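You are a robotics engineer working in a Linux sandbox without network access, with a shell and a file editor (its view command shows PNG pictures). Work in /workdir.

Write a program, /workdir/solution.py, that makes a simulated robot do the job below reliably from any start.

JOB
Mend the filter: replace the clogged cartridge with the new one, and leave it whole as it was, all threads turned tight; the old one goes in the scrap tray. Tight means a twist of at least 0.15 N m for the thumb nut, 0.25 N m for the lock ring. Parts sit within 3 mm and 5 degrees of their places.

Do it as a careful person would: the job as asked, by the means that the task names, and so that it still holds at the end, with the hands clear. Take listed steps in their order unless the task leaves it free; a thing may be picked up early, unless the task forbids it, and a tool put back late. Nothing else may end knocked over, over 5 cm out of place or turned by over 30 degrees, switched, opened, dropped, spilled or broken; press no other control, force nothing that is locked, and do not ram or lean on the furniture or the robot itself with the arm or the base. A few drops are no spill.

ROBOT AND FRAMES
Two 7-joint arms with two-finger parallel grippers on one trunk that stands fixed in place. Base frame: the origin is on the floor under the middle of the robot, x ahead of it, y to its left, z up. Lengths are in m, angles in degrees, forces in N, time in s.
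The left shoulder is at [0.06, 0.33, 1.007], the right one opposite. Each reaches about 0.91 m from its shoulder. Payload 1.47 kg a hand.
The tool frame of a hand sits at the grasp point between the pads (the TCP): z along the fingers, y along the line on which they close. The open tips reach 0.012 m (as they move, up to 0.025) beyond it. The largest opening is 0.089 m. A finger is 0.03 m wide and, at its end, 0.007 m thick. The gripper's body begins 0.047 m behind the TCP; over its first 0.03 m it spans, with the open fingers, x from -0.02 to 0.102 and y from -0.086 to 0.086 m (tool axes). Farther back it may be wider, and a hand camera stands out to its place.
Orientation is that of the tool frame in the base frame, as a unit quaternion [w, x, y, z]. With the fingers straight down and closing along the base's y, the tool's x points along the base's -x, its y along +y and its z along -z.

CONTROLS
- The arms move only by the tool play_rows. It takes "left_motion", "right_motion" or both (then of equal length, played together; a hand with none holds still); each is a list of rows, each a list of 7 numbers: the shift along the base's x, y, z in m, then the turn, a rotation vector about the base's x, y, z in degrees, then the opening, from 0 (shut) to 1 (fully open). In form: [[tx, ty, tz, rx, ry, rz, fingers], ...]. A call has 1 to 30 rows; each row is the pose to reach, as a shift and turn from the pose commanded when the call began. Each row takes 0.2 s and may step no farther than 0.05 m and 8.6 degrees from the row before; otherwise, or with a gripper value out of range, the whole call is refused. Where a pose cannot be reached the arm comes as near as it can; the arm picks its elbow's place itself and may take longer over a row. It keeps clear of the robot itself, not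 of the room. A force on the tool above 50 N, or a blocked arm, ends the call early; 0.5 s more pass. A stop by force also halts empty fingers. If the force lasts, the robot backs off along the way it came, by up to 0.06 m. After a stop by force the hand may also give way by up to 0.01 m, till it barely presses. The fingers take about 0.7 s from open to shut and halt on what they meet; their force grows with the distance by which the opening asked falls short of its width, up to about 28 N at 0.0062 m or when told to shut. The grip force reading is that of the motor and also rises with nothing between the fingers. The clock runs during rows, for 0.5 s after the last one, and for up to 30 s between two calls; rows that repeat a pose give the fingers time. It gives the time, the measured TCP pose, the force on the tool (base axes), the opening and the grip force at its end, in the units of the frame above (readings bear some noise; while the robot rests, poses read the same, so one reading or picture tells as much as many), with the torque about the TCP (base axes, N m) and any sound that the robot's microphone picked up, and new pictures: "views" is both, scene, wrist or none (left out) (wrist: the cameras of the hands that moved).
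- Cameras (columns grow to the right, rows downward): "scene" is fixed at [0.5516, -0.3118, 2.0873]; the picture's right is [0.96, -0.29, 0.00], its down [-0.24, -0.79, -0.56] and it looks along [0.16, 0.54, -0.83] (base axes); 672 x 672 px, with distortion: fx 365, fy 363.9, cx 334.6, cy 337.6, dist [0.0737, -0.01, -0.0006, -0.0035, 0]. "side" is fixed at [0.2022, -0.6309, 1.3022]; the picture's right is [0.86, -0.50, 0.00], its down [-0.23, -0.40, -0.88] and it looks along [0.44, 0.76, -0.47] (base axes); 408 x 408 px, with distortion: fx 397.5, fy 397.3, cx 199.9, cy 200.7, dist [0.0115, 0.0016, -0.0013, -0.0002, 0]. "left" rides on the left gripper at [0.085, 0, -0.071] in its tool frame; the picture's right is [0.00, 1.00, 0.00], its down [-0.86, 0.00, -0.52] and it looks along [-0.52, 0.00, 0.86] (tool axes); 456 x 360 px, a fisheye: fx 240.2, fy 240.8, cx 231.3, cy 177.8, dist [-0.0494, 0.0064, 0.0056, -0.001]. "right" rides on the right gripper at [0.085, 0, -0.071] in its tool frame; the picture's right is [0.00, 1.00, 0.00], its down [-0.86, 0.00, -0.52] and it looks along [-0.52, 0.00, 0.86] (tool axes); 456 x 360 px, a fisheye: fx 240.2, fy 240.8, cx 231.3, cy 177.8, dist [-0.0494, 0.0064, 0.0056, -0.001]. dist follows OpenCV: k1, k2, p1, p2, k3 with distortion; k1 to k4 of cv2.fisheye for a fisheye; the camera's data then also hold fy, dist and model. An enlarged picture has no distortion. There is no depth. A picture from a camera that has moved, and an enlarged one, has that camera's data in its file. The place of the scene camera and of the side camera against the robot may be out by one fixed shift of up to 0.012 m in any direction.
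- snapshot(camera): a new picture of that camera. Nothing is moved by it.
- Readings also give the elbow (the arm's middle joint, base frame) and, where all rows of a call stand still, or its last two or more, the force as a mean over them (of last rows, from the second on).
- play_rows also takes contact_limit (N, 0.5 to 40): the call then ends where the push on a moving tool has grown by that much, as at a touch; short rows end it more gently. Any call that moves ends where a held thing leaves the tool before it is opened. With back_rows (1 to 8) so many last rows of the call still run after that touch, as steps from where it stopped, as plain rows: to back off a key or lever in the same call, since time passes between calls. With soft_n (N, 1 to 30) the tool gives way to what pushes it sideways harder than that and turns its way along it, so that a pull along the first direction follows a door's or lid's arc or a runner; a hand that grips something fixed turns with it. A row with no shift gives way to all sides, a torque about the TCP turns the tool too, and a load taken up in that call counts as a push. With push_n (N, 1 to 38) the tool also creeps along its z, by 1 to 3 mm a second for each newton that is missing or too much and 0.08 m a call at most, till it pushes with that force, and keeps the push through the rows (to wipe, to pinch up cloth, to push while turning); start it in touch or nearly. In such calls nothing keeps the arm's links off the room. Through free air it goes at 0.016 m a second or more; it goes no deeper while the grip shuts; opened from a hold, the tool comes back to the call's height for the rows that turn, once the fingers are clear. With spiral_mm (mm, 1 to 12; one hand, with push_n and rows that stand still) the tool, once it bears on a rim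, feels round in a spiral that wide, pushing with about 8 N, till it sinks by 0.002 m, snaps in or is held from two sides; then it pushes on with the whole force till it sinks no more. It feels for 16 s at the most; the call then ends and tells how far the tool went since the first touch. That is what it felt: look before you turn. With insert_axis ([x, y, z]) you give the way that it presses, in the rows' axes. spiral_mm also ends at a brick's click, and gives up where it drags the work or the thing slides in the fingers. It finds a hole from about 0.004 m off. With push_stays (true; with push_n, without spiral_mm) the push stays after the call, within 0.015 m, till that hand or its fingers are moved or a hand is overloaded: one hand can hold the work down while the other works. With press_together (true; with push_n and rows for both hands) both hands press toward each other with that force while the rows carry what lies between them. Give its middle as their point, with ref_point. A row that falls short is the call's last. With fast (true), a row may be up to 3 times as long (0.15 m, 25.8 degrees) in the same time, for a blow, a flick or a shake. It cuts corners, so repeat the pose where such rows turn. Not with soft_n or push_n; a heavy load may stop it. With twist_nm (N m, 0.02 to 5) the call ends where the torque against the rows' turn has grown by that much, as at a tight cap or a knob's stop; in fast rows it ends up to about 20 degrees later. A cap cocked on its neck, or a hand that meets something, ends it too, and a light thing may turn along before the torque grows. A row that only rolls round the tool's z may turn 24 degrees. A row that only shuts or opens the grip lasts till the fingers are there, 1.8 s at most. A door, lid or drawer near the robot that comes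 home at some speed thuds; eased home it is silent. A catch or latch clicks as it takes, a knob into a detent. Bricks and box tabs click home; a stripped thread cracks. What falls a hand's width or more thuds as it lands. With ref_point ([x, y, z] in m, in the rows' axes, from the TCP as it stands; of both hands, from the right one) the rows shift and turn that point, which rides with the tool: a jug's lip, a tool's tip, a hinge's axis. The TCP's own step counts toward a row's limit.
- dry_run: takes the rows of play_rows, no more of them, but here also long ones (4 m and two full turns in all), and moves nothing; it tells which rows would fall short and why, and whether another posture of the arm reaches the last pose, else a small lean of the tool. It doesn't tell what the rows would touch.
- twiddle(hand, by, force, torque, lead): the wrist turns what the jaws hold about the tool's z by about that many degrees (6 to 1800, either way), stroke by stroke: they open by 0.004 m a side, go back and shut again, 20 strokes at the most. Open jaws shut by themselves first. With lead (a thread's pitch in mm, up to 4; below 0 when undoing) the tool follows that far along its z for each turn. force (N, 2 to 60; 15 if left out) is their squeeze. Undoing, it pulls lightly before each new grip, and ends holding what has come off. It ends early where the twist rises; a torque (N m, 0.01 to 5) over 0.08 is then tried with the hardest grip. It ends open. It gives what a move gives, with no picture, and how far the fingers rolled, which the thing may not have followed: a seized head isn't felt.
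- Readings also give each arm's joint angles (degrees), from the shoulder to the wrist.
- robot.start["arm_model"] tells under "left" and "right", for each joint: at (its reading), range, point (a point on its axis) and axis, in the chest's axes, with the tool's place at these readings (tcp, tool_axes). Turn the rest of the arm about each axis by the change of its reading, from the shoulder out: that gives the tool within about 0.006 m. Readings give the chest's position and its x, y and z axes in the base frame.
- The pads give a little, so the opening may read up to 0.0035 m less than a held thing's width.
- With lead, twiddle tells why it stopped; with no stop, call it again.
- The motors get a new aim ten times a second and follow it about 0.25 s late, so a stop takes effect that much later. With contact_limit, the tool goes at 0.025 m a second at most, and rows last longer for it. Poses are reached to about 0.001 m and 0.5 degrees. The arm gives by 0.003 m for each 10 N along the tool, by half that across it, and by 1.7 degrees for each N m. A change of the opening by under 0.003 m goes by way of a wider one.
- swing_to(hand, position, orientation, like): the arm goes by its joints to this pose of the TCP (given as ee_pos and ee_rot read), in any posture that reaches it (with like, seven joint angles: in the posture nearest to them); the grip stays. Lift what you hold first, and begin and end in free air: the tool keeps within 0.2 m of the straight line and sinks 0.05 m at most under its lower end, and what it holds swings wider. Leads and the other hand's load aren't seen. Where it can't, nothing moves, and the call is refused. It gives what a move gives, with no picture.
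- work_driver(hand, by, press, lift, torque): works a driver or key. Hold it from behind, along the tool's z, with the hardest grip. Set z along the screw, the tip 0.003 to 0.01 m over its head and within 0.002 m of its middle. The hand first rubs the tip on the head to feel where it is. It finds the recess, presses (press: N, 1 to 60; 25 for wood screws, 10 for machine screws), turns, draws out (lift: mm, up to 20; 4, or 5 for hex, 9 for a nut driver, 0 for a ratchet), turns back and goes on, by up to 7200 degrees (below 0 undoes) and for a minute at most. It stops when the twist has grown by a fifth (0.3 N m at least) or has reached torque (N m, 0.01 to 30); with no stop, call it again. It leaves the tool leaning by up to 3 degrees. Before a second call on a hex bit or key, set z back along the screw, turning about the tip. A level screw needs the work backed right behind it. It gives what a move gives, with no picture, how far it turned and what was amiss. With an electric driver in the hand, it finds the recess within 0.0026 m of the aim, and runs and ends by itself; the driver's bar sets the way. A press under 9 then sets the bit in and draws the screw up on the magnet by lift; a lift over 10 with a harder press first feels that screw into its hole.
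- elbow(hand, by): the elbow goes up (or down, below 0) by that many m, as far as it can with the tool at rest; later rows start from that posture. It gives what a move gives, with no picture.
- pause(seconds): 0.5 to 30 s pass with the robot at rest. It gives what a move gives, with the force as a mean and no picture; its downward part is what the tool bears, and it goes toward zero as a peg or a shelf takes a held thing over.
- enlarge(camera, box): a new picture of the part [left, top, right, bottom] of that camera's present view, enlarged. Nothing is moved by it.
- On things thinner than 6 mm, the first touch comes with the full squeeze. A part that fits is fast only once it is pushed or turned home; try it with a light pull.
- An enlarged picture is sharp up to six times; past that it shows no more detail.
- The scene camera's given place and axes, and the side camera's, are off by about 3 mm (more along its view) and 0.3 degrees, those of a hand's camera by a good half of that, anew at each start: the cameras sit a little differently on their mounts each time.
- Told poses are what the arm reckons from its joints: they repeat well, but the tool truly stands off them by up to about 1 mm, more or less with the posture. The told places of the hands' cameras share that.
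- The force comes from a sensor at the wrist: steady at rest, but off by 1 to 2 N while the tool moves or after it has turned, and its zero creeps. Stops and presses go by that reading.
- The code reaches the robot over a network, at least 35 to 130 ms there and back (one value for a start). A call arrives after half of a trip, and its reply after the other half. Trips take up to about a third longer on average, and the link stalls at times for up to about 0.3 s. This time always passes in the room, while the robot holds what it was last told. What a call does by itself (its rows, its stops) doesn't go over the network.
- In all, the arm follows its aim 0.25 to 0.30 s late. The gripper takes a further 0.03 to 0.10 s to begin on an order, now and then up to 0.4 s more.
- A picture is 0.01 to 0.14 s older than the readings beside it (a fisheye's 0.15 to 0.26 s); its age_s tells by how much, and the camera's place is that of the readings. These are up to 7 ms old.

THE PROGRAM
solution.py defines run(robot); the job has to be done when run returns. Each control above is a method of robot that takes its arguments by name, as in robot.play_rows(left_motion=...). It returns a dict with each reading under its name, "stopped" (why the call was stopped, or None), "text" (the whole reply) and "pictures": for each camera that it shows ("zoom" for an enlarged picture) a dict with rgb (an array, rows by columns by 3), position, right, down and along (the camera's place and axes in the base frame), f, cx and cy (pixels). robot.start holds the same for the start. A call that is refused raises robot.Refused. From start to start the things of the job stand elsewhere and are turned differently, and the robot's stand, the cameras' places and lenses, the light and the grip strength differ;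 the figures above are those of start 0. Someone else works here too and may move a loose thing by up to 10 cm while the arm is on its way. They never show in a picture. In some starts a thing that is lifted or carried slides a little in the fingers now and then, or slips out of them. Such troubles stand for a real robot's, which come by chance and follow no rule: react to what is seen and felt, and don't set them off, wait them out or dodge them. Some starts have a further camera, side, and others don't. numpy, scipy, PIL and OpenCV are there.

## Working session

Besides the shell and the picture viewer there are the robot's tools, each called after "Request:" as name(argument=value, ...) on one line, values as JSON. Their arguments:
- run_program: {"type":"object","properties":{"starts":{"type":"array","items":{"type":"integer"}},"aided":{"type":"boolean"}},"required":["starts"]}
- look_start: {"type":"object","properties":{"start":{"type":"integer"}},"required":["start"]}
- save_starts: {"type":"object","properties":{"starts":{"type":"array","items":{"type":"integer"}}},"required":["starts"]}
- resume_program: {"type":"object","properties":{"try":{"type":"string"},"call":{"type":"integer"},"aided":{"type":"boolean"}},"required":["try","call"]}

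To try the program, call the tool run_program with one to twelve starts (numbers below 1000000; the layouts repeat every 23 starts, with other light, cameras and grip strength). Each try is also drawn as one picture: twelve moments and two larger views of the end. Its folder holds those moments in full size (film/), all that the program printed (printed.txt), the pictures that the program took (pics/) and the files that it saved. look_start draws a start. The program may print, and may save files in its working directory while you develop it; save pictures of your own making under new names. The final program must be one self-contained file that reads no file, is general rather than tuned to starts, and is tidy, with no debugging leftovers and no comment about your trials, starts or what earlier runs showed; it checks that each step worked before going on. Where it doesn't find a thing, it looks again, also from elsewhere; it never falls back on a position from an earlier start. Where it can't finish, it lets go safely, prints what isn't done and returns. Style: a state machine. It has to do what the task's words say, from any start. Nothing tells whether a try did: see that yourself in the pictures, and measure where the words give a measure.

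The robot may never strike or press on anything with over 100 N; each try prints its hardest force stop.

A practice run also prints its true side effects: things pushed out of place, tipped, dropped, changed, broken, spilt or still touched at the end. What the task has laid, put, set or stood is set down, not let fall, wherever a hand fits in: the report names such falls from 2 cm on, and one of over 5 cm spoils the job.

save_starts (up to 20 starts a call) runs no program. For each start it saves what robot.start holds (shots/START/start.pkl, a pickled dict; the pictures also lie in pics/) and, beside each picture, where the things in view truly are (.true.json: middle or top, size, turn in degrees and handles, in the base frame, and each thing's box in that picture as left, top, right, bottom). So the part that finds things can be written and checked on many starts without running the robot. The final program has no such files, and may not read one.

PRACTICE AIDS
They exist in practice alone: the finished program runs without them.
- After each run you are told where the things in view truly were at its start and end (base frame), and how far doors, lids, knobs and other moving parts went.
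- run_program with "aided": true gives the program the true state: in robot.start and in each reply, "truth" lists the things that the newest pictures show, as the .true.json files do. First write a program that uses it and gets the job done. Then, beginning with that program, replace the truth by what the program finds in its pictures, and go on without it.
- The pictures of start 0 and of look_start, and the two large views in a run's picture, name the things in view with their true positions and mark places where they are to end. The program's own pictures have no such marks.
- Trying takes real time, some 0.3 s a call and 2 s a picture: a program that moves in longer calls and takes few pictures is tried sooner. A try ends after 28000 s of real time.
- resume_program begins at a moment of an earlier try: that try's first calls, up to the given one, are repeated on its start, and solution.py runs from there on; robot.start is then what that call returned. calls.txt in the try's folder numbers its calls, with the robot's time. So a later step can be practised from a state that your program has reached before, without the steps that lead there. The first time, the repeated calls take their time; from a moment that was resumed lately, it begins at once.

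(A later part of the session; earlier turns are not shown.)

```bash
cd /workdir; cat runs/013_start22/printed.txt; grep -n '=====\|!!!!!\|REFUSED' runs/013_start22/log.txt | cut -c1-220
```

```text
CALIBRATE: the rod's tip was not recognised
UNDO_RING: it found no way there; nothing moved
PARK_NUT: the thumb nut slipped out
FIT_DISC: the end disc slipped out
FIT_DISC: the end disc keeps eluding the hand
FIT_DISC: the end disc keeps eluding the hand
FIT_DISC: the end disc keeps eluding the hand
FIT_DISC: the end disc keeps eluding the hand
FIT_DISC: the end disc keeps eluding the hand
FIT_DISC: the end disc keeps eluding the hand
FIT_DISC: the end disc keeps eluding the hand
FIT_DISC: the end disc keeps eluding the hand
Not done: FIT_DISC, FIT_NUT, TIGHTEN_NUT, FIT_DOME, TIGHTEN_RING, CHECK
visits {'CALIBRATE': 2, 'UNDO_RING': 2, 'PARK_NUT': 4, 'FIT_DISC': 10} real 1583
1:===== survey t 0 call 0
12:===== calibrate t 11.2 call 8
33:!!!!! calibrate Setback the rod's tip was not recognised
36:===== calibrate t 34.3 call 22
57:===== undo_ring t 51.9 call 34
60:REFUSED swing_to it found no way there; nothing moved {'hand': 'left', 'position': [0.5267826051511266, 0.21920031141278618, 1.02], 'orientation': [-0.061546301835965565, 0.7625248559016642, 0.07334802632389957, 0.639
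61:!!!!! undo_ring Refused it found no way there; nothing moved
63:===== undo_ring t 55.9 call 37
118:===== park_dome t 175.3 call 91
132:===== undo_nut t 195.8 call 103
178:===== park_nut t 295.0 call 147
188:===== park_nut t 307.5 call 155
207:===== park_nut t 334.6 call 171
219:!!!!! park_nut Setback the thumb nut slipped out
222:===== park_nut t 360.1 call 183
251:===== park_disc t 392.0 call 207
265:===== scrap_old t 412.9 call 219
281:===== scrap_old t 439.4 call 233
282:===== fit_new t 439.4 call 233
305:===== fit_disc t 471.2 call 251
333:===== fit_disc t 502.4 call 273
356:!!!!! fit_disc Setback the end disc slipped out
359:===== fit_disc t 528.0 call 293
400:!!!!! fit_disc Setback the end disc keeps eluding the hand
402:===== fit_disc t 573.3 call 326
443:!!!!! fit_disc Setback the end disc keeps eluding the hand
445:===== fit_disc t 616.4 call 359
486:!!!!! fit_disc Setback the end disc keeps eluding the hand
488:===== fit_disc t 659.6 call 392
529:!!!!! fit_disc Setback the end disc keeps eluding the hand
531:===== fit_disc t 703.3 call 425
572:!!!!! fit_disc Setback the end disc keeps eluding the hand
574:===== fit_disc t 745.9 call 458
615:!!!!! fit_disc Setback the end disc keeps eluding the hand
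617:===== fit_disc t 788.7 call 491
658:!!!!! fit_disc Setback the end disc keeps eluding the hand
660:===== fit_disc t 831.9 call 524
701:!!!!! fit_disc Setback the end disc keeps eluding the hand
```

```bash
cd /workdir; sed -n '57,66p;160,402p' runs/013_start22/log.txt | sed 's/ q=\[[^]]*\]//; s/every row is in reach.*/OK/' | cut -c1-235
```

```text
===== undo_ring t 51.9 call 34
 35 play_ move<work_ring<undo_ring t=53.5 p=[0.6264, 0.2374, 1.0304] h=-9.5 a=60.0 F=[0.3, -0.3, 0.0] Tz=0.0 w=0.0
 36 play_ set_opening<work_ring<undo_ring t=54.9 p=[0.6264, 0.2374, 1.0292] h=-9.5 a=59.9 F=[0.1, 0.1, 0.3] Tz=-0.02 w=0.0779
REFUSED swing_to it found no way there; nothing moved {'hand': 'left', 'position': [0.5267826051511266, 0.21920031141278618, 1.02], 'orientation': [-0.061546301835965565, 0.7625248559016642, 0.07334802632389957, 0.6398343253505949], 'l
!!!!! undo_ring Refused it found no way there; nothing moved
 37 play_ move<recover t=55.9 p=[0.6264, 0.2374, 1.0292] h=-9.5 a=59.9 F=[0.2, -0.1, 0.2] Tz=-0.01 w=0.0779
===== undo_ring t 55.9 call 37
 38 play_ move<work_ring<undo_ring t=56.9 p=[0.6263, 0.2374, 1.0305] h=-9.5 a=59.9 F=[0.0, -0.1, 0.1] Tz=-0.02 w=0.0779
 39 play_ set_opening<work_ring<undo_ring t=57.6 p=[0.6263, 0.2374, 1.0303] h=-9.5 a=59.9 F=[0.3, -0.1, 0.3] Tz=-0.01 w=0.0779
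 40 swing swing<work_ring<undo_ring t=61.6 p=[0.5266, 0.2194, 1.0202] h=10.8 a=9.9 F=[0.8, -0.3, 0.2] Tz=0.05 w=0.0779
130 play_ set_opening<regrip<undo<undo_nut t=257.9 p=[0.6282, 0.2373, 0.9302] h=-144.1 a=90.4 F=[-2.2, 1.6, 0.7] Tz=0.03 w=0.0231
131 play_ swivel<undo<undo_nut t=261.6 p=[0.6288, 0.2412, 0.9314] h=126.3 a=89.7 F=[-1.9, 7.0, 0.8] Tz=-0.02 w=0.0231
132 play_ set_opening<release<regrip<undo t=263.0 p=[0.6289, 0.2411, 0.9315] h=126.5 a=89.7 F=[0.3, 0.1, 0.2] Tz=-0.01 w=0.0363
133 play_ swivel<regrip<undo<undo_nut t=266.5 p=[0.6297, 0.2352, 0.9312] h=-144.5 a=90.2 F=[0.1, 0.0, -0.1] Tz=0.0 w=0.0363
134 play_ set_opening<regrip<undo<undo_nut t=267.8 p=[0.6286, 0.2374, 0.9311] h=-144.4 a=90.0 F=[-2.4, 1.8, 0.5] Tz=-0.01 w=0.0231
135 play_ swivel<undo<undo_nut t=271.4 p=[0.629, 0.2409, 0.9323] h=126.4 a=89.5 F=[-3.0, 6.7, 0.9] Tz=-0.01 w=0.0231
136 play_ set_opening<release<regrip<undo t=272.8 p=[0.629, 0.2409, 0.9325] h=126.6 a=89.6 F=[0.1, 0.3, 0.2] Tz=0.01 w=0.0363
137 play_ swivel<regrip<undo<undo_nut t=276.4 p=[0.6302, 0.2353, 0.9317] h=-144.5 a=90.3 F=[0.0, 0.2, 0.0] Tz=0.0 w=0.0363
138 play_ set_opening<regrip<undo<undo_nut t=277.7 p=[0.6281, 0.2371, 0.9318] h=-144.4 a=90.2 F=[-3.3, 0.9, 1.0] Tz=0.02 w=0.0231
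139 play_ swivel<undo<undo_nut t=281.3 p=[0.6288, 0.2409, 0.933] h=126.1 a=89.7 F=[-0.8, 5.4, 0.0] Tz=0.0 w=0.0231
140 play_ move<comes_free<undo<undo_nut t=282.2 p=[0.6288, 0.2409, 0.933] h=126.3 a=89.7 F=[-0.3, 4.6, -3.7] Tz=-0.02 w=0.0231
141 play_ move<comes_free<undo<undo_nut t=283.2 p=[0.6288, 0.2409, 0.933] h=126.4 a=89.7 F=[-1.7, 6.3, 0.4] Tz=-0.02 w=0.0231
142 play_ set_opening<release<regrip<undo t=284.6 p=[0.6288, 0.2408, 0.9331] h=126.5 a=89.7 F=[0.0, -0.1, 0.2] Tz=-0.01 w=0.0363
143 play_ swivel<regrip<undo<undo_nut t=288.2 p=[0.6295, 0.2352, 0.9328] h=-144.6 a=90.3 F=[-0.1, 0.0, 0.1] Tz=0.0 w=0.0363
144 play_ set_opening<regrip<undo<undo_nut t=289.5 p=[0.6284, 0.2368, 0.9326] h=-144.5 a=90.3 F=[-3.8, 1.3, 1.3] Tz=0.02 w=0.0231
145 play_ swivel<undo<undo_nut t=293.1 p=[0.6289, 0.2401, 0.9333] h=126.0 a=89.6 F=[-0.5, 4.3, 0.2] Tz=0.01 w=0.0231
146 play_ move<comes_free<undo<undo_nut t=294.0 p=[0.6293, 0.2396, 0.9354] h=126.1 a=89.9 F=[0.3, 2.9, -1.4] Tz=0.0 w=0.0231
147 play_ move<comes_free<undo<undo_nut t=295.0 p=[0.6292, 0.24, 0.9335] h=126.1 a=89.9 F=[-1.0, 3.9, 0.3] Tz=0.01 w=0.0231
===== park_nut t 295.0 call 147
148 play_ move<feel<lift<take_off t=296.6 p=[0.629, 0.2368, 0.9481] h=125.5 a=90.3 F=[0.1, 0.1, -0.5] Tz=-0.01 w=0.0231
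149 play_ move<lift<take_off<park_nut t=297.6 p=[0.629, 0.2369, 0.9669] h=125.8 a=90.1 F=[0.2, 0.0, -0.4] Tz=0.0 w=0.0231
150 dry_r reaches<choose<park<take_off OK
151 play_ move<set_down<park<take_off t=301.9 p=[0.5595, 0.3792, 0.8058] h=75.7 a=90.1 F=[0.3, 0.1, 0.1] Tz=-0.01 w=0.0231
152 play_ move<feel<set_down<park t=304.8 p=[0.5602, 0.3793, 0.7791] h=75.6 a=90.1 F=[-0.5, -0.1, -0.1] Tz=0.01 w=0.0231 stopped in row 12 (left hand): the force on the tool changed by as much as was asked; the commanded pose now lies 
153 play_ set_opening<release<set_down<park t=306.1 p=[0.5602, 0.3793, 0.7791] h=75.6 a=90.1 F=[-0.1, -0.2, 0.0] Tz=0.0 w=0.0403
154 play_ move<set_down<park<take_off t=307.5 p=[0.5599, 0.3793, 0.8316] h=75.7 a=90.0 F=[0.0, -0.2, -0.2] Tz=0.0 w=0.0403
155 enlar look<sight<set_down<park {'camera': 'left', 'box': [175, 118, 285, 228]}
      FIT#20 thumb nut c=[0.5612 0.3782 0.7596] tilt=178 hd=-179 score=0.75 moved=2.2 true=[0.56, 0.377, 0.755] tilt 0 err=[1.2 1.2 4.6] 0.1s
===== park_nut t 307.5 call 155
156 dry_r reaches<choose<pick<take_off OK
157 play_ set_opening<pick<take_off<park_nut t=308.6 p=[0.5598, 0.3794, 0.8313] h=75.7 a=90.0 F=[0.0, 0.0, 0.1] Tz=0.0 w=0.0403
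158 play_ move<pick<take_off<park_nut t=313.5 p=[0.5614, 0.3781, 0.838] h=1.0 a=119.8 F=[-0.7, 0.0, 0.0] Tz=0.01 w=0.0403
159 enlar look<sight<pick<take_off {'camera': 'left', 'box': [169, 64, 297, 192]}
      FIT#21 thumb nut c=[0.5631 0.3788 0.758 ] tilt=179 hd=180 score=0.77 moved=2.0 true=[0.56, 0.377, 0.755] tilt 0 err=[3.1 1.8 3. ] 0.1s
160 play_ move<pick<take_off<park_nut t=314.7 p=[0.564, 0.3795, 0.8372] h=-0.6 a=119.7 F=[-0.4, -0.1, 0.1] Tz=0.0 w=0.0403
161 play_ set_opening<take<pick<take_off t=315.4 p=[0.5639, 0.3795, 0.8372] h=-0.6 a=119.7 F=[-0.7, -0.1, 0.2] Tz=0.0 w=0.0403
162 play_ move<feel<take<pick t=318.6 p=[0.5642, 0.3783, 0.7812] h=-0.5 a=120.2 F=[0.1, 0.0, -0.2] Tz=0.0 w=0.0403
163 play_ set_opening<take<pick<take_off t=319.9 p=[0.5644, 0.3782, 0.7816] h=-0.5 a=120.1 F=[0.5, -0.5, 0.8] Tz=0.01 w=0.0248
164 play_ move<feel<lift<take_off t=321.5 p=[0.5639, 0.3787, 0.7967] h=-0.5 a=120.1 F=[0.1, 0.0, -0.4] Tz=0.0 w=0.0248
165 play_ move<lift<take_off<park_nut t=323.7 p=[0.5638, 0.3788, 0.9691] h=-0.5 a=120.2 F=[0.2, -0.1, -0.5] Tz=-0.02 w=0.0248
166 dry_r reaches<choose<park<take_off OK
167 play_ move<set_down<park<take_off t=329.5 p=[0.559, 0.3808, 0.809] h=115.7 a=119.8 F=[0.1, -0.4, -1.1] Tz=0.02 w=0.0248
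168 play_ move<feel<set_down<park t=332.5 p=[0.5607, 0.3812, 0.7816] h=115.7 a=119.8 F=[-0.1, -0.2, 0.3] Tz=0.0 w=0.0244 stopped in row 12 (left hand): the force on the tool changed by as much as was asked; the commanded pose now lies 
169 play_ set_opening<release<set_down<park t=333.2 p=[0.5607, 0.3812, 0.7816] h=115.7 a=119.8 F=[0.1, 0.1, 0.1] Tz=-0.01 w=0.0403
170 play_ move<set_down<park<take_off t=334.6 p=[0.5587, 0.3806, 0.8345] h=115.7 a=120.2 F=[0.0, -0.2, -0.1] Tz=0.0 w=0.0403
171 enlar look<sight<set_down<park {'camera': 'left', 'box': [172, 65, 298, 191]}
      FIT#22 thumb nut c=[0.5593 0.3801 0.7572] tilt=178 hd=-146 score=0.83 moved=0.7 true=[0.562, 0.377, 0.755] tilt 0 err=[-2.7  3.1  2.2] 0.1s
===== park_nut t 334.6 call 171
172 dry_r reaches<choose<pick<take_off OK
173 play_ set_opening<pick<take_off<park_nut t=335.6 p=[0.5588, 0.3806, 0.8344] h=115.7 a=120.2 F=[0.0, -0.2, -0.1] Tz=0.01 w=0.0403
174 play_ move<pick<take_off<park_nut t=342.2 p=[0.5584, 0.3789, 0.9634] h=-82.7 a=120.1 F=[-0.3, 0.2, 0.9] Tz=-0.04 w=0.0403
175 play_ move<pick<take_off<park_nut t=345.6 p=[0.5577, 0.3796, 0.8347] h=-146.1 a=120.1 F=[0.2, 0.2, 0.6] Tz=-0.02 w=0.0403
176 enlar look<sight<pick<take_off {'camera': 'left', 'box': [169, 66, 297, 194]}
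      FIT#23 thumb nut c=[0.5593 0.3738 0.7585] tilt=177 hd=-22 score=0.85 moved=6.3 true=[0.562, 0.377, 0.755] tilt 0 err=[-2.7 -3.2  3.5] 0.1s
177 play_ move<pick<take_off<park_nut t=349.7 p=[0.5603, 0.3733, 0.8342] h=-22.0 a=119.9 F=[0.1, 0.5, 1.1] Tz=0.02 w=0.0403
178 play_ set_opening<take<pick<take_off t=350.5 p=[0.5602, 0.3728, 0.8351] h=-22.0 a=119.9 F=[0.1, 0.4, 0.8] Tz=0.02 w=0.0403
179 play_ move<feel<take<pick t=353.7 p=[0.5601, 0.3736, 0.7804] h=-22.0 a=119.9 F=[0.1, -0.1, 0.1] Tz=-0.01 w=0.0403
180 play_ set_opening<take<pick<take_off t=354.9 p=[0.5601, 0.3738, 0.7806] h=-22.0 a=119.9 F=[0.1, 0.6, 0.9] Tz=-0.01 w=0.0231
181 play_ move<feel<lift<take_off t=356.4 p=[0.5599, 0.3732, 0.7943] h=-22.0 a=119.9 F=[-0.1, -0.1, -0.2] Tz=-0.01 w=0.0
!!!!! park_nut Setback the thumb nut slipped out
182 play_ set_opening<release<recover t=357.6 p=[0.5599, 0.3732, 0.7944] h=-22.0 a=119.9 F=[0.0, 0.0, 0.1] Tz=0.0 w=0.0399
183 play_ move<recover t=360.1 p=[0.5605, 0.3731, 0.9634] h=-22.0 a=120.2 F=[0.2, 0.1, 0.0] Tz=0.0 w=0.0399
===== park_nut t 360.1 call 183
184 play_ move<overview<search<pick t=361.9 p=[0.5602, 0.3736, 1.03] h=-22.0 a=120.2 F=[0.0, 0.1, 0.1] Tz=0.01 w=0.0399
185 swing swing<overview<search<pick t=363.9 p=[0.5297, 0.1802, 1.1205] h=-0.0 a=59.9 F=[0.3, -0.2, 0.5] Tz=0.02 w=0.0399
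186 snaps snapshot<overview<search<pick {'camera': 'left'}
187 enlar look<search<pick<take_off {'camera': 'left', 'box': [104, 148, 164, 208]}
      FIT#24 thumb nut c=[0.5355 0.3665 0.7551] tilt=0 hd=0 score=0.75 moved=6.6 true=[0.56, 0.375, 0.755] tilt 0 err=[-24.5  -8.5   0.1] 0.5s
188 dry_r reaches<choose<pick<take_off OK
189 play_ set_opening<pick<take_off<park_nut t=366.1 p=[0.5299, 0.1804, 1.1202] h=0.1 a=59.9 F=[0.6, -0.1, 0.0] Tz=-0.02 w=0.0399
190 play_ move<pick<take_off<park_nut t=369.9 p=[0.5351, 0.3671, 0.831] h=4.5 a=90.1 F=[0.1, 0.0, 0.0] Tz=-0.01 w=0.0399
191 enlar look<sight<pick<take_off {'camera': 'left', 'box': [175, 119, 285, 229]}
      FIT#25 thumb nut c=[0.5496 0.3725 0.7551] tilt=0 hd=0 score=0.41 moved=15.3 true=[0.56, 0.375, 0.755] tilt 0 err=[-10.4  -2.5   0.1] 0.1s
192 dry_r reaches<choose<pick<take_off OK
193 play_ set_opening<pick<take_off<park_nut t=371.0 p=[0.5359, 0.3655, 0.8316] h=4.6 a=90.0 F=[0.3, -0.1, 0.2] Tz=-0.02 w=0.0399
194 play_ move<pick<take_off<park_nut t=371.9 p=[0.5501, 0.3724, 0.8315] h=4.6 a=90.1 F=[0.4, 0.1, -0.1] Tz=-0.01 w=0.0399
195 enlar look<sight<pick<take_off {'camera': 'left', 'box': [174, 119, 284, 229]}
      FIT#26 thumb nut c=[0.5586 0.3741 0.7551] tilt=0 hd=0 score=0.55 moved=9.2 true=[0.56, 0.375, 0.755] tilt 0 err=[-1.4 -0.9  0.1] 0.1s
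196 play_ move<pick<take_off<park_nut t=373.1 p=[0.5583, 0.3739, 0.8314] h=5.2 a=90.1 F=[0.3, -0.3, 0.0] Tz=-0.01 w=0.0399
197 play_ set_opening<take<pick<take_off t=373.9 p=[0.5582, 0.374, 0.8315] h=5.2 a=90.0 F=[0.4, -0.2, 0.2] Tz=-0.01 w=0.0399
198 play_ move<feel<take<pick t=377.0 p=[0.5591, 0.3744, 0.7769] h=5.0 a=90.0 F=[0.1, 0.2, 0.2] Tz=0.0 w=0.0399
199 play_ set_opening<take<pick<take_off t=378.0 p=[0.559, 0.3745, 0.7769] h=5.2 a=90.0 F=[-0.1, 0.4, 0.3] Tz=0.0 w=0.0248
200 play_ move<feel<lift<take_off t=379.6 p=[0.5587, 0.374, 0.7918] h=5.2 a=90.0 F=[-0.2, 0.0, -0.7] Tz=-0.01 w=0.0248
201 play_ move<lift<take_off<park_nut t=381.9 p=[0.5582, 0.3744, 0.9664] h=4.6 a=89.8 F=[0.0, 0.0, -0.6] Tz=0.0 w=0.0248
202 dry_r reaches<choose<park<take_off OK
203 play_ move<set_down<park<take_off t=386.2 p=[0.5596, 0.3797, 0.8063] h=-39.2 a=90.0 F=[-0.1, -0.1, -0.6] Tz=0.0 w=0.0248
204 play_ move<feel<set_down<park t=389.3 p=[0.5604, 0.3798, 0.777] h=-39.3 a=90.0 F=[0.0, 0.0, 0.1] Tz=0.0 w=0.0248 stopped in row 13 (left hand): the force on the tool changed by as much as was asked; the commanded pose now lies on t
205 play_ set_opening<release<set_down<park t=390.6 p=[0.5604, 0.3798, 0.777] h=-39.3 a=90.0 F=[0.0, -0.1, -0.1] Tz=0.0 w=0.0409
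206 play_ move<set_down<park<take_off t=392.0 p=[0.5593, 0.3804, 0.8318] h=-39.3 a=90.0 F=[0.0, 0.2, 0.0] Tz=0.0 w=0.0409
207 enlar look<sight<set_down<park {'camera': 'left', 'box': [175, 118, 285, 228]}
      FIT#27 thumb nut c=[0.5592 0.3788 0.7551] tilt=0 hd=0 score=0.55 moved=1.4 true=[0.561, 0.379, 0.755] tilt 0 err=[-1.8 -0.2  0.1] 0.1s
===== park_disc t 392.0 call 207
208 play_ move<pick<take_off<park_disc t=395.3 p=[0.6293, 0.238, 0.9587] h=-9.5 a=90.0 F=[-0.1, 0.0, 0.0] Tz=-0.01 w=0.0409
209 play_ set_opening<take<pick<take_off t=396.6 p=[0.6293, 0.238, 0.9587] h=-9.5 a=90.0 F=[0.2, 0.0, -0.2] Tz=-0.01 w=0.0495
210 play_ move<feel<take<pick t=399.2 p=[0.629, 0.2384, 0.9148] h=-9.1 a=90.0 F=[0.0, 0.1, 0.2] Tz=0.0 w=0.0495
211 play_ set_opening<take<pick<take_off t=400.3 p=[0.629, 0.2383, 0.9148] h=-9.1 a=90.0 F=[-0.2, 0.1, 0.3] Tz=0.01 w=0.0337
212 play_ move<feel<lift<take_off t=401.9 p=[0.6294, 0.2383, 0.9297] h=-9.1 a=90.0 F=[0.0, 0.1, -0.4] Tz=0.0 w=0.0337
213 play_ move<lift<take_off<park_disc t=403.1 p=[0.6293, 0.2381, 0.9652] h=-9.1 a=90.0 F=[0.2, -0.1, -0.1] Tz=0.0 w=0.0337
214 dry_r reaches<choose<park<take_off OK
215 play_ move<set_down<park<take_off t=407.4 p=[0.7, 0.3399, 0.8048] h=-43.9 a=89.9 F=[-0.1, 0.0, 0.0] Tz=0.01 w=0.0337
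216 play_ move<feel<set_down<park t=410.6 p=[0.6999, 0.3394, 0.7757] h=-44.4 a=89.9 F=[0.0, 0.0, 0.6] Tz=-0.01 w=0.0337 stopped in row 13 (left hand): the force on the tool changed by as much as was asked; the commanded pose now lies o
217 play_ set_opening<release<set_down<park t=411.6 p=[0.6999, 0.3394, 0.7756] h=-44.4 a=89.9 F=[0.1, -0.1, 0.2] Tz=0.0 w=0.0495
218 play_ move<set_down<park<take_off t=412.9 p=[0.7004, 0.3405, 0.8305] h=-43.9 a=90.0 F=[0.1, 0.1, 0.0] Tz=0.0 w=0.0495
219 enlar look<sight<set_down<park {'camera': 'left', 'box': [170, 114, 290, 234]}
      FIT#28 end disc c=[0.6985 0.3382 0.7541] tilt=0 hd=0 score=0.65 moved=2.3 true=[0.701, 0.338, 0.754] tilt 0 err=[-2.5  0.2  0.1] 0.1s
===== scrap_old t 412.9 call 219
220 play_ move<pick<scrap_old t=416.6 p=[0.6183, 0.2405, 0.9628] h=-9.3 a=50.2 F=[0.6, -0.3, 0.1] Tz=0.0 w=0.0495
221 play_ set_opening<take<pick<scrap_old t=417.9 p=[0.6184, 0.2404, 0.9629] h=-9.3 a=50.2 F=[0.5, -0.1, 0.1] Tz=-0.01 w=0.0568
222 play_ move<feel<take<pick t=422.3 p=[0.6186, 0.2402, 0.8725] h=-9.2 a=50.1 F=[0.1, -0.1, 0.0] Tz=0.01 w=0.0568
223 play_ set_opening<take<pick<scrap_old t=423.6 p=[0.6186, 0.2401, 0.8731] h=-9.2 a=50.1 F=[0.0, 0.1, 0.1] Tz=-0.01 w=0.0337
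224 play_ move<feel<lift<scrap_old t=425.2 p=[0.6184, 0.24, 0.8883] h=-9.2 a=50.1 F=[-0.1, -0.1, -0.4] Tz=0.01 w=0.0337
225 play_ move<lift<scrap_old t=427.0 p=[0.6189, 0.2405, 0.9962] h=-9.2 a=50.1 F=[0.0, 0.1, -0.5] Tz=-0.01 w=0.0337
226 play_ move<scrap<scrap_old t=430.1 p=[0.5499, -0.0281, 0.996] h=-36.2 a=49.7 F=[0.0, 0.0, -0.6] Tz=0.0 w=0.0337
227 snaps snapshot<scrap<scrap_old {'camera': 'left'}
228 dry_r reaches<choose<scrap<scrap_old OK
229 play_ move<set_down<scrap<scrap_old t=433.6 p=[0.6289, -0.1007, 0.8403] h=-22.0 a=50.1 F=[-0.2, 0.1, -0.5] Tz=0.0 w=0.0337
230 play_ move<feel<set_down<scrap t=436.9 p=[0.6295, -0.1006, 0.8098] h=-21.9 a=49.8 F=[-0.1, 0.2, 0.0] Tz=0.01 w=0.0333 stopped in row 14 (left hand): the force on the tool changed by as much as was asked; the commanded pose now lies
231 play_ set_opening<release<set_down<scrap t=438.0 p=[0.6288, -0.1003, 0.8097] h=-21.9 a=49.8 F=[0.2, 0.1, -0.2] Tz=-0.01 w=0.0564
232 play_ move<set_down<scrap<scrap_old t=439.4 p=[0.6287, -0.1005, 0.8647] h=-21.9 a=49.8 F=[-0.1, -0.1, -0.1] Tz=0.01 w=0.0564
233 enlar look<sight<set_down<scrap {'camera': 'left', 'box': [150, 150, 300, 300]}
      FIT#29 clogged cartridge c=[ 0.638  -0.1078  0.7891] tilt=0 hd=0 score=0.48 moved=3.4 true=[0.641, -0.105, 0.789] tilt 0 err=[-3.  -2.8  0.1] 0.1s
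===== scrap_old t 439.4 call 233
===== fit_new t 439.4 call 233
234 dry_r reaches<choose<pick<thread_on OK
235 play_ set_opening<pick<thread_on<put_on t=440.5 p=[0.6287, -0.1006, 0.8647] h=-21.9 a=49.8 F=[0.0, 0.1, 0.0] Tz=-0.01 w=0.0564
236 play_ move<pick<thread_on<put_on t=446.3 p=[0.6582, 0.4381, 0.8546] h=10.2 a=70.2 F=[-0.1, -0.1, 0.1] Tz=0.0 w=0.0564
237 enlar look<sight<pick<thread_on {'camera': 'left', 'box': [150, 120, 304, 274]}
      FIT#30 new cartridge c=[0.6627 0.4303 0.776 ] tilt=0 hd=0 score=0.43 moved=9.1 true=[0.666, 0.435, 0.785] tilt 0 err=[-3.3 -4.7 -9. ] 0.1s
238 play_ move<pick<thread_on<put_on t=447.5 p=[0.6571, 0.4293, 0.8551] h=10.2 a=70.2 F=[-0.1, -0.2, 0.2] Tz=0.02 w=0.0564
239 play_ set_opening<take<pick<thread_on t=448.2 p=[0.6571, 0.4294, 0.8551] h=10.2 a=70.2 F=[-0.1, -0.1, 0.2] Tz=0.01 w=0.0564
240 play_ move<feel<take<pick t=451.4 p=[0.6572, 0.4292, 0.7997] h=10.2 a=70.2 F=[-0.3, 0.1, -0.1] Tz=0.01 w=0.0564
241 play_ set_opening<take<pick<thread_on t=452.7 p=[0.6568, 0.4291, 0.8001] h=10.2 a=69.7 F=[0.1, 0.3, 0.0] Tz=-0.01 w=0.034
242 enlar look<thread_on<put_on<fit_new {'camera': 'left', 'box': [130, 129, 324, 323]}
      FIT#31 new cartridge c=[0.6636 0.427  0.7761] tilt=0 hd=2 score=0.45 moved=3.3 true=[0.666, 0.431, 0.785] tilt 0 err=[-2.4 -4.  -8.9] 0.1s
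243 play_ move<feel<lift<thread_on t=454.4 p=[0.6566, 0.4297, 0.8148] h=10.2 a=69.7 F=[0.0, -0.1, -0.4] Tz=0.01 w=0.034
244 play_ move<lift<thread_on<put_on t=456.8 p=[0.6568, 0.4294, 0.9994] h=10.5 a=69.9 F=[0.0, 0.0, -0.3] Tz=0.0 w=0.034
245 play_ move<thread_on<put_on<fit_new t=459.6 p=[0.5949, 0.2472, 0.9991] h=-8.8 a=70.0 F=[0.0, -0.2, -0.2] Tz=0.01 w=0.034
246 enlar look<thread_on<put_on<fit_new {'camera': 'left', 'box': [161, 109, 307, 255]}
      FIT#32 rod's tip c=[0.6289 0.2382 0.9101] tilt=0 hd=0 score=0.82 moved=0.4 true=[0.63, 0.239, 0.829] tilt 0 err=[-1.1 -0.8 81.1] 0.1s
      FIT#33 new cartridge c=[0.6001 0.2423 0.9751] tilt=0 hd=-179 score=0.33 moved=0.9 true=[0.605, 0.246, 0.984] tilt 0 err=[-4.9 -3.7 -8.9] 0.1s
247 play_ move<thread_on<put_on<fit_new t=460.9 p=[0.6237, 0.243, 0.9994] h=-9.1 a=70.0 F=[-0.2, -0.2, -0.2] Tz=0.02 w=0.034
248 play_ move<feel<thread_on<put_on t=466.3 p=[0.6241, 0.2432, 0.8885] h=-9.2 a=70.0 F=[0.2, 0.0, -0.3] Tz=-0.01 w=0.034
249 play_ move<feel<thread_on<put_on t=468.5 p=[0.6241, 0.2429, 0.8751] h=-9.2 a=70.0 F=[0.0, 0.1, 0.1] Tz=0.0 w=0.034
250 play_ set_opening<release<let_go_on_filter<fit_new t=469.7 p=[0.6241, 0.243, 0.875] h=-9.2 a=70.0 F=[0.0, 0.2, -0.1] Tz=-0.01 w=0.0561
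251 play_ move<let_go_on_filter<fit_new t=471.2 p=[0.6234, 0.2432, 0.9628] h=-9.2 a=70.0 F=[0.0, 0.1, 0.0] Tz=0.0 w=0.0561
===== fit_disc t 471.2 call 251
252 dry_r reaches<choose<pick<thread_on OK
253 play_ set_opening<pick<thread_on<put_on t=472.4 p=[0.6234, 0.2432, 0.9627] h=-9.2 a=70.0 F=[-0.2, 0.1, -0.1] Tz=0.0 w=0.0502
254 play_ move<pick<thread_on<put_on t=475.3 p=[0.6987, 0.3382, 0.8311] h=15.7 a=90.1 F=[-0.3, 0.1, -0.1] Tz=0.0 w=0.0502
255 enlar look<sight<pick<thread_on {'camera': 'left', 'box': [170, 114, 290, 234]}
      FIT#34 end disc c=[0.7002 0.3377 0.7541] tilt=0 hd=0 score=0.70 moved=1.8 true=[0.701, 0.338, 0.754] tilt 0 err=[-0.8 -0.3  0.1] 0.1s
256 play_ move<pick<thread_on<put_on t=476.5 p=[0.7001, 0.3377, 0.8309] h=15.7 a=90.0 F=[-0.4, 0.1, -0.2] Tz=0.01 w=0.0502
257 play_ set_opening<take<pick<thread_on t=477.2 p=[0.7, 0.3377, 0.8308] h=15.7 a=90.0 F=[-0.3, 0.3, -0.2] Tz=0.01 w=0.0502
258 play_ move<feel<take<pick t=480.4 p=[0.7002, 0.3372, 0.7758] h=15.7 a=90.0 F=[-0.1, 0.1, 0.0] Tz=0.0 w=0.0502
259 play_ set_opening<take<pick<thread_on t=481.6 p=[0.7005, 0.3381, 0.7754] h=15.7 a=90.0 F=[0.0, 0.1, 0.1] Tz=-0.01 w=0.0337
260 enlar look<thread_on<put_on<fit_disc {'camera': 'left', 'box': [157, 157, 299, 299]}
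      FIT#35 end disc c=[0.7007 0.3361 0.7539] tilt=0 hd=0 score=0.58 moved=2.0 true=[0.701, 0.339, 0.754] tilt 0 err=[-0.3 -2.9 -0.1] 0.1s
261 play_ move<feel<lift<thread_on t=483.3 p=[0.701, 0.3381, 0.7907] h=15.7 a=90.0 F=[0.0, 0.0, -0.2] Tz=0.02 w=0.0337
262 play_ move<lift<thread_on<put_on t=485.7 p=[0.6996, 0.3381, 0.9656] h=15.7 a=90.1 F=[0.2, 0.1, 0.1] Tz=0.01 w=0.0337
263 play_ move<thread_on<put_on<fit_disc t=488.0 p=[0.6009, 0.2446, 0.9657] h=-8.9 a=90.1 F=[0.0, 0.0, -0.1] Tz=0.01 w=0.0337
264 enlar look<thread_on<put_on<fit_disc {'camera': 'left', 'box': [166, 124, 300, 258]}
      FIT#36 rod's tip c=[0.6304 0.2396 0.9101] tilt=0 hd=0 score=0.84 moved=2.1 true=[0.63, 0.239, 0.829] tilt 0 err=[ 0.4  0.6 81.1] 0.1s
      FIT#37 end disc c=[0.6    0.2426 0.9442] tilt=0 hd=0 score=0.61 moved=0.3 true=[0.602, 0.245, 0.944] tilt 0 err=[-2.  -2.4  0.2] 0.1s
265 play_ move<thread_on<put_on<fit_disc t=489.2 p=[0.6314, 0.2415, 0.9653] h=-8.9 a=90.1 F=[0.1, 0.4, 0.2] Tz=0.0 w=0.0337
266 play_ move<feel<thread_on<put_on t=491.4 p=[0.6325, 0.2411, 0.936] h=-9.4 a=90.1 F=[0.0, -0.1, 0.1] Tz=0.0 w=0.0337 stopped in row 9 (left hand): the force on the tool changed by as much as was asked; the commanded pose now lies on
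267 play_ move<thread_on<put_on<fit_disc t=492.6 p=[0.6326, 0.2411, 0.9655] h=-9.3 a=90.1 F=[-0.1, 0.1, -0.3] Tz=0.0 w=0.0337
268 dry_r reaches<choose<park<put_on OK
269 play_ move<set_down<park<put_on t=496.9 p=[0.6999, 0.3821, 0.8049] h=4.5 a=89.8 F=[0.0, -0.2, -0.1] Tz=0.0 w=0.0337
270 play_ move<feel<set_down<park t=500.0 p=[0.7005, 0.3822, 0.7752] h=4.5 a=89.8 F=[0.2, 0.1, 0.6] Tz=0.01 w=0.0337 stopped in row 13 (left hand): the force on the tool changed by as much as was asked; the commanded pose now lies on t
271 play_ set_opening<release<set_down<park t=501.0 p=[0.7004, 0.3822, 0.7751] h=4.5 a=89.8 F=[0.1, 0.1, 0.1] Tz=0.01 w=0.0495
272 play_ move<set_down<park<put_on t=502.4 p=[0.7004, 0.3819, 0.8311] h=4.5 a=89.8 F=[0.2, 0.2, 0.1] Tz=0.0 w=0.0495
273 enlar look<sight<set_down<park {'camera': 'left', 'box': [172, 115, 292, 235]}
      FIT#38 end disc c=[0.7004 0.3819 0.7541] tilt=0 hd=0 score=0.67 moved=1.9 true=[0.701, 0.382, 0.754] tilt 0 err=[-0.6 -0.1  0.1] 0.1s
===== fit_disc t 502.4 call 273
274 dry_r reaches<choose<pick<thread_on OK
275 play_ set_opening<pick<thread_on<put_on t=503.4 p=[0.6999, 0.3819, 0.8307] h=4.5 a=89.8 F=[-0.1, 0.0, 0.1] Tz=0.01 w=0.0495
276 play_ move<pick<thread_on<put_on t=504.4 p=[0.7, 0.3819, 0.8307] h=4.5 a=90.3 F=[0.1, -0.1, 0.0] Tz=0.01 w=0.0495
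277 enlar look<sight<pick<thread_on {'camera': 'left', 'box': [170, 113, 290, 233]}
      FIT#39 end disc c=[0.7002 0.3818 0.7541] tilt=0 hd=0 score=0.69 moved=0.2 true=[0.701, 0.382, 0.754] tilt 0 err=[-0.8 -0.2  0.1] 0.1s
278 play_ move<pick<thread_on<put_on t=505.5 p=[0.7, 0.3819, 0.8307] h=4.5 a=90.3 F=[-0.1, -0.1, 0.0] Tz=0.01 w=0.0495
279 play_ set_opening<take<pick<thread_on t=506.3 p=[0.6994, 0.3818, 0.8303] h=5.0 a=89.9 F=[0.1, -0.1, 0.1] Tz=0.0 w=0.0495
280 play_ move<feel<take<pick t=509.4 p=[0.7005, 0.3821, 0.7754] h=4.5 a=89.9 F=[0.1, -0.1, 0.2] Tz=0.0 w=0.0495
281 play_ set_opening<take<pick<thread_on t=510.7 p=[0.7002, 0.3813, 0.7756] h=4.5 a=90.0 F=[0.0, -0.1, 0.1] Tz=0.0 w=0.0337
282 enlar look<thread_on<put_on<fit_disc {'camera': 'left', 'box': [155, 156, 297, 298]}
      FIT#40 end disc c=[0.7001 0.3789 0.7541] tilt=0 hd=0 score=0.60 moved=2.4 true=[0.701, 0.381, 0.754] tilt 0 err=[-0.9 -2.1  0.1] 0.1s
283 play_ move<feel<lift<thread_on t=512.4 p=[0.7003, 0.382, 0.7904] h=4.5 a=90.0 F=[0.0, 0.0, -0.1] Tz=0.01 w=0.0337
284 play_ move<lift<thread_on<put_on t=514.8 p=[0.7001, 0.3816, 0.9655] h=5.0 a=90.2 F=[0.0, 0.0, -0.1] Tz=0.01 w=0.0337
285 play_ move<thread_on<put_on<fit_disc t=517.4 p=[0.6026, 0.2469, 0.966] h=-8.9 a=89.9 F=[0.0, 0.0, -0.2] Tz=0.0 w=0.0337
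286 enlar look<thread_on<put_on<fit_disc {'camera': 'left', 'box': [168, 124, 302, 258]}
      FIT#41 rod's tip c=[0.6305 0.2392 0.9101] tilt=0 hd=0 score=0.85 moved=0.4 true=[0.63, 0.239, 0.829] tilt 0 err=[ 0.5  0.2 81.1] 0.1s
      FIT#42 end disc c=[0.6018 0.2444 0.9445] tilt=0 hd=0 score=0.61 moved=0.3 true=[0.604, 0.247, 0.945] tilt 0 err=[-2.2 -2.6 -0.5] 0.1s
287 play_ move<thread_on<put_on<fit_disc t=518.5 p=[0.6317, 0.2411, 0.9658] h=-8.9 a=89.9 F=[-0.2, -0.1, -0.1] Tz=0.02 w=0.0337
288 play_ move<feel<thread_on<put_on t=520.6 p=[0.6312, 0.2414, 0.9361] h=-8.9 a=89.9 F=[0.1, -0.1, 0.7] Tz=-0.01 w=0.0337 stopped in row 8 (left hand): the force on the tool changed by as much as was asked; the commanded pose now lies
289 play_ move<thread_on<put_on<fit_disc t=521.8 p=[0.6313, 0.2423, 0.9653] h=-8.9 a=90.1 F=[0.3, -0.1, 0.1] Tz=-0.01 w=0.0337
290 dry_r reaches<choose<park<put_on OK
291 play_ move<set_down<park<put_on t=525.3 p=[0.6999, 0.3824, 0.9086] h=4.2 a=90.7 F=[-0.1, 0.7, -1.9] Tz=-0.01 w=0.0 heard: thud stopped in row 12 (left hand): the held thing left the tool; the commanded pose is now the measured one
!!!!! fit_disc Setback the end disc slipped out
292 play_ set_opening<release<recover t=526.6 p=[0.7006, 0.3829, 0.9113] h=4.2 a=90.7 F=[0.0, -0.2, 0.1] Tz=-0.01 w=0.0492
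293 play_ move<recover t=528.0 p=[0.7001, 0.3828, 0.9611] h=4.2 a=90.6 F=[0.1, -0.1, 0.2] Tz=-0.01 w=0.0492
===== fit_disc t 528.0 call 293
294 play_ move<overview<search<pick t=529.7 p=[0.6998, 0.3826, 1.031] h=4.2 a=90.6 F=[0.0, -0.1, 0.3] Tz=0.0 w=0.0492
295 swing swing<overview<search<pick t=531.9 p=[0.5299, 0.1798, 1.1201] h=0.1 a=59.9 F=[0.3, -0.2, 0.0] Tz=0.0 w=0.0492
296 snaps snapshot<overview<search<pick {'camera': 'left'}
297 enlar look<search<pick<thread_on {'camera': 'left', 'box': [116, 89, 176, 149]}
      FIT#43 end disc c=[0.6622 0.3507 0.7541] tilt=0 hd=0 score=0.60 moved=7.5 true=[0.686, 0.35, 0.754] tilt 0 err=[-23.8   0.7   0.1] 0.6s
298 dry_r reaches<choose<pick<thread_on OK
299 play_ set_opening<pick<thread_on<put_on t=534.2 p=[0.5301, 0.1799, 1.12] h=0.1 a=60.1 F=[0.5, -0.1, 0.2] Tz=-0.01 w=0.0492
300 play_ move<pick<thread_on<put_on t=538.2 p=[0.6618, 0.351, 0.8304] h=61.8 a=90.0 F=[0.0, -0.1, -0.1] Tz=-0.01 w=0.0492
301 enlar look<sight<pick<thread_on {'camera': 'left', 'box': [170, 114, 290, 234]}
      FIT#44 end disc c=[0.6738 0.3487 0.7541] tilt=0 hd=0 score=0.24 moved=11.8 true=[0.686, 0.35, 0.754] tilt 0 err=[-12.2  -1.3   0.1] 0.1s
302 play_ move<overview<search<pick t=540.8 p=[0.6621, 0.3505, 1.0305] h=61.8 a=90.1 F=[0.1, 0.0, 0.0] Tz=-0.01 w=0.0492
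303 swing swing<overview<search<pick t=542.6 p=[0.5299, 0.1797, 1.12] h=0.0 a=59.7 F=[0.4, -0.4, 0.2] Tz=0.01 w=0.0492
304 snaps snapshot<overview<search<pick {'camera': 'left'}
305 enlar look<search<pick<thread_on {'camera': 'left', 'box': [116, 89, 176, 149]}
      FIT#45 end disc c=[0.6624 0.3505 0.7541] tilt=0 hd=0 score=0.59 moved=7.8 true=[0.686, 0.35, 0.754] tilt 0 err=[-23.6   0.5   0.1] 0.7s
306 dry_r reaches<choose<pick<thread_on OK
307 play_ set_opening<pick<thread_on<put_on t=545.2 p=[0.5301, 0.1798, 1.1198] h=0.1 a=59.9 F=[0.3, -0.1, 0.3] Tz=-0.02 w=0.0492
308 play_ move<pick<thread_on<put_on t=549.1 p=[0.6625, 0.3511, 0.8307] h=61.8 a=90.1 F=[-0.1, 0.1, 0.0] Tz=0.0 w=0.0492
309 enlar look<sight<pick<thread_on {'camera': 'left', 'box': [170, 114, 290, 234]}
      FIT#46 end disc c=[0.6741 0.3487 0.7541] tilt=0 hd=0 score=0.22 moved=11.9 true=[0.686, 0.35, 0.754] tilt 0 err=[-11.9  -1.3   0.1] 0.1s
310 play_ move<overview<search<pick t=551.7 p=[0.6624, 0.3506, 1.0301] h=62.1 a=90.0 F=[0.2, -0.1, -0.1] Tz=-0.01 w=0.0492
311 swing swing<overview<search<pick t=553.6 p=[0.5295, 0.18, 1.1198] h=-0.1 a=59.8 F=[0.5, 0.0, 0.2] Tz=-0.03 w=0.0492
312 snaps snapshot<overview<search<pick {'camera': 'left'}
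313 enlar look<search<pick<thread_on {'camera': 'left', 'box': [116, 88, 176, 148]}
      FIT#47 end disc c=[0.6621 0.3508 0.7541] tilt=0 hd=0 score=0.62 moved=7.6 true=[0.686, 0.35, 0.754] tilt 0 err=[-23.9   0.8   0.1] 0.6s
314 dry_r reaches<choose<pick<thread_on OK
315 play_ set_opening<pick<thread_on<put_on t=556.4 p=[0.5298, 0.1802, 1.1196] h=-0.1 a=59.9 F=[0.4, -0.1, 0.2] Tz=-0.01 w=0.0492
316 play_ move<pick<thread_on<put_on t=560.4 p=[0.6618, 0.3508, 0.8299] h=61.8 a=89.9 F=[0.0, 0.1, 0.0] Tz=-0.01 w=0.0492
317 enlar look<sight<pick<thread_on {'camera': 'left', 'box': [170, 114, 290, 234]}
      FIT#48 end disc c=[0.6661 0.3563 0.7541] tilt=0 hd=0 score=0.27 moved=6.8 true=[0.686, 0.35, 0.754] tilt 0 err=[-19.9   6.3   0.1] 0.1s
318 play_ move<overview<search<pick t=562.9 p=[0.6621, 0.351, 1.0299] h=61.8 a=89.9 F=[0.1, -0.1, 0.0] Tz=0.01 w=0.0492
319 swing swing<overview<search<pick t=564.6 p=[0.5298, 0.1798, 1.12] h=-0.2 a=59.9 F=[0.1, -0.4, 0.0] Tz=0.01 w=0.0492
320 snaps snapshot<overview<search<pick {'camera': 'left'}
321 enlar look<search<pick<thread_on {'camera': 'left', 'box': [115, 89, 175, 149]}
      FIT#49 end disc c=[0.6619 0.3505 0.7541] tilt=0 hd=0 score=0.60 moved=7.7 true=[0.686, 0.35, 0.754] tilt 0 err=[-24.1   0.5   0.1] 0.6s
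322 dry_r reaches<choose<pick<thread_on OK
323 play_ set_opening<pick<thread_on<put_on t=567.0 p=[0.5301, 0.1802, 1.1198] h=0.1 a=60.0 F=[0.4, -0.3, 0.2] Tz=0.0 w=0.0492
324 play_ move<pick<thread_on<put_on t=570.9 p=[0.6618, 0.35, 0.8306] h=61.8 a=89.8 F=[0.0, -0.2, 0.1] Tz=0.0 w=0.0492
325 enlar look<sight<pick<thread_on {'camera': 'left', 'box': [170, 114, 290, 234]}
      FIT#50 end disc c=[0.6739 0.3485 0.7541] tilt=0 hd=0 score=0.24 moved=12.2 true=[0.686, 0.35, 0.754] tilt 0 err=[-12.1  -1.5   0.1] 0.1s
!!!!! fit_disc Setback the end disc keeps eluding the hand
326 play_ move<recover t=573.3 p=[0.6617, 0.3506, 0.9589] h=61.8 a=89.8 F=[-0.1, -0.2, -0.2] Tz=0.0 w=0.0492
===== fit_disc t 573.3 call 326
```

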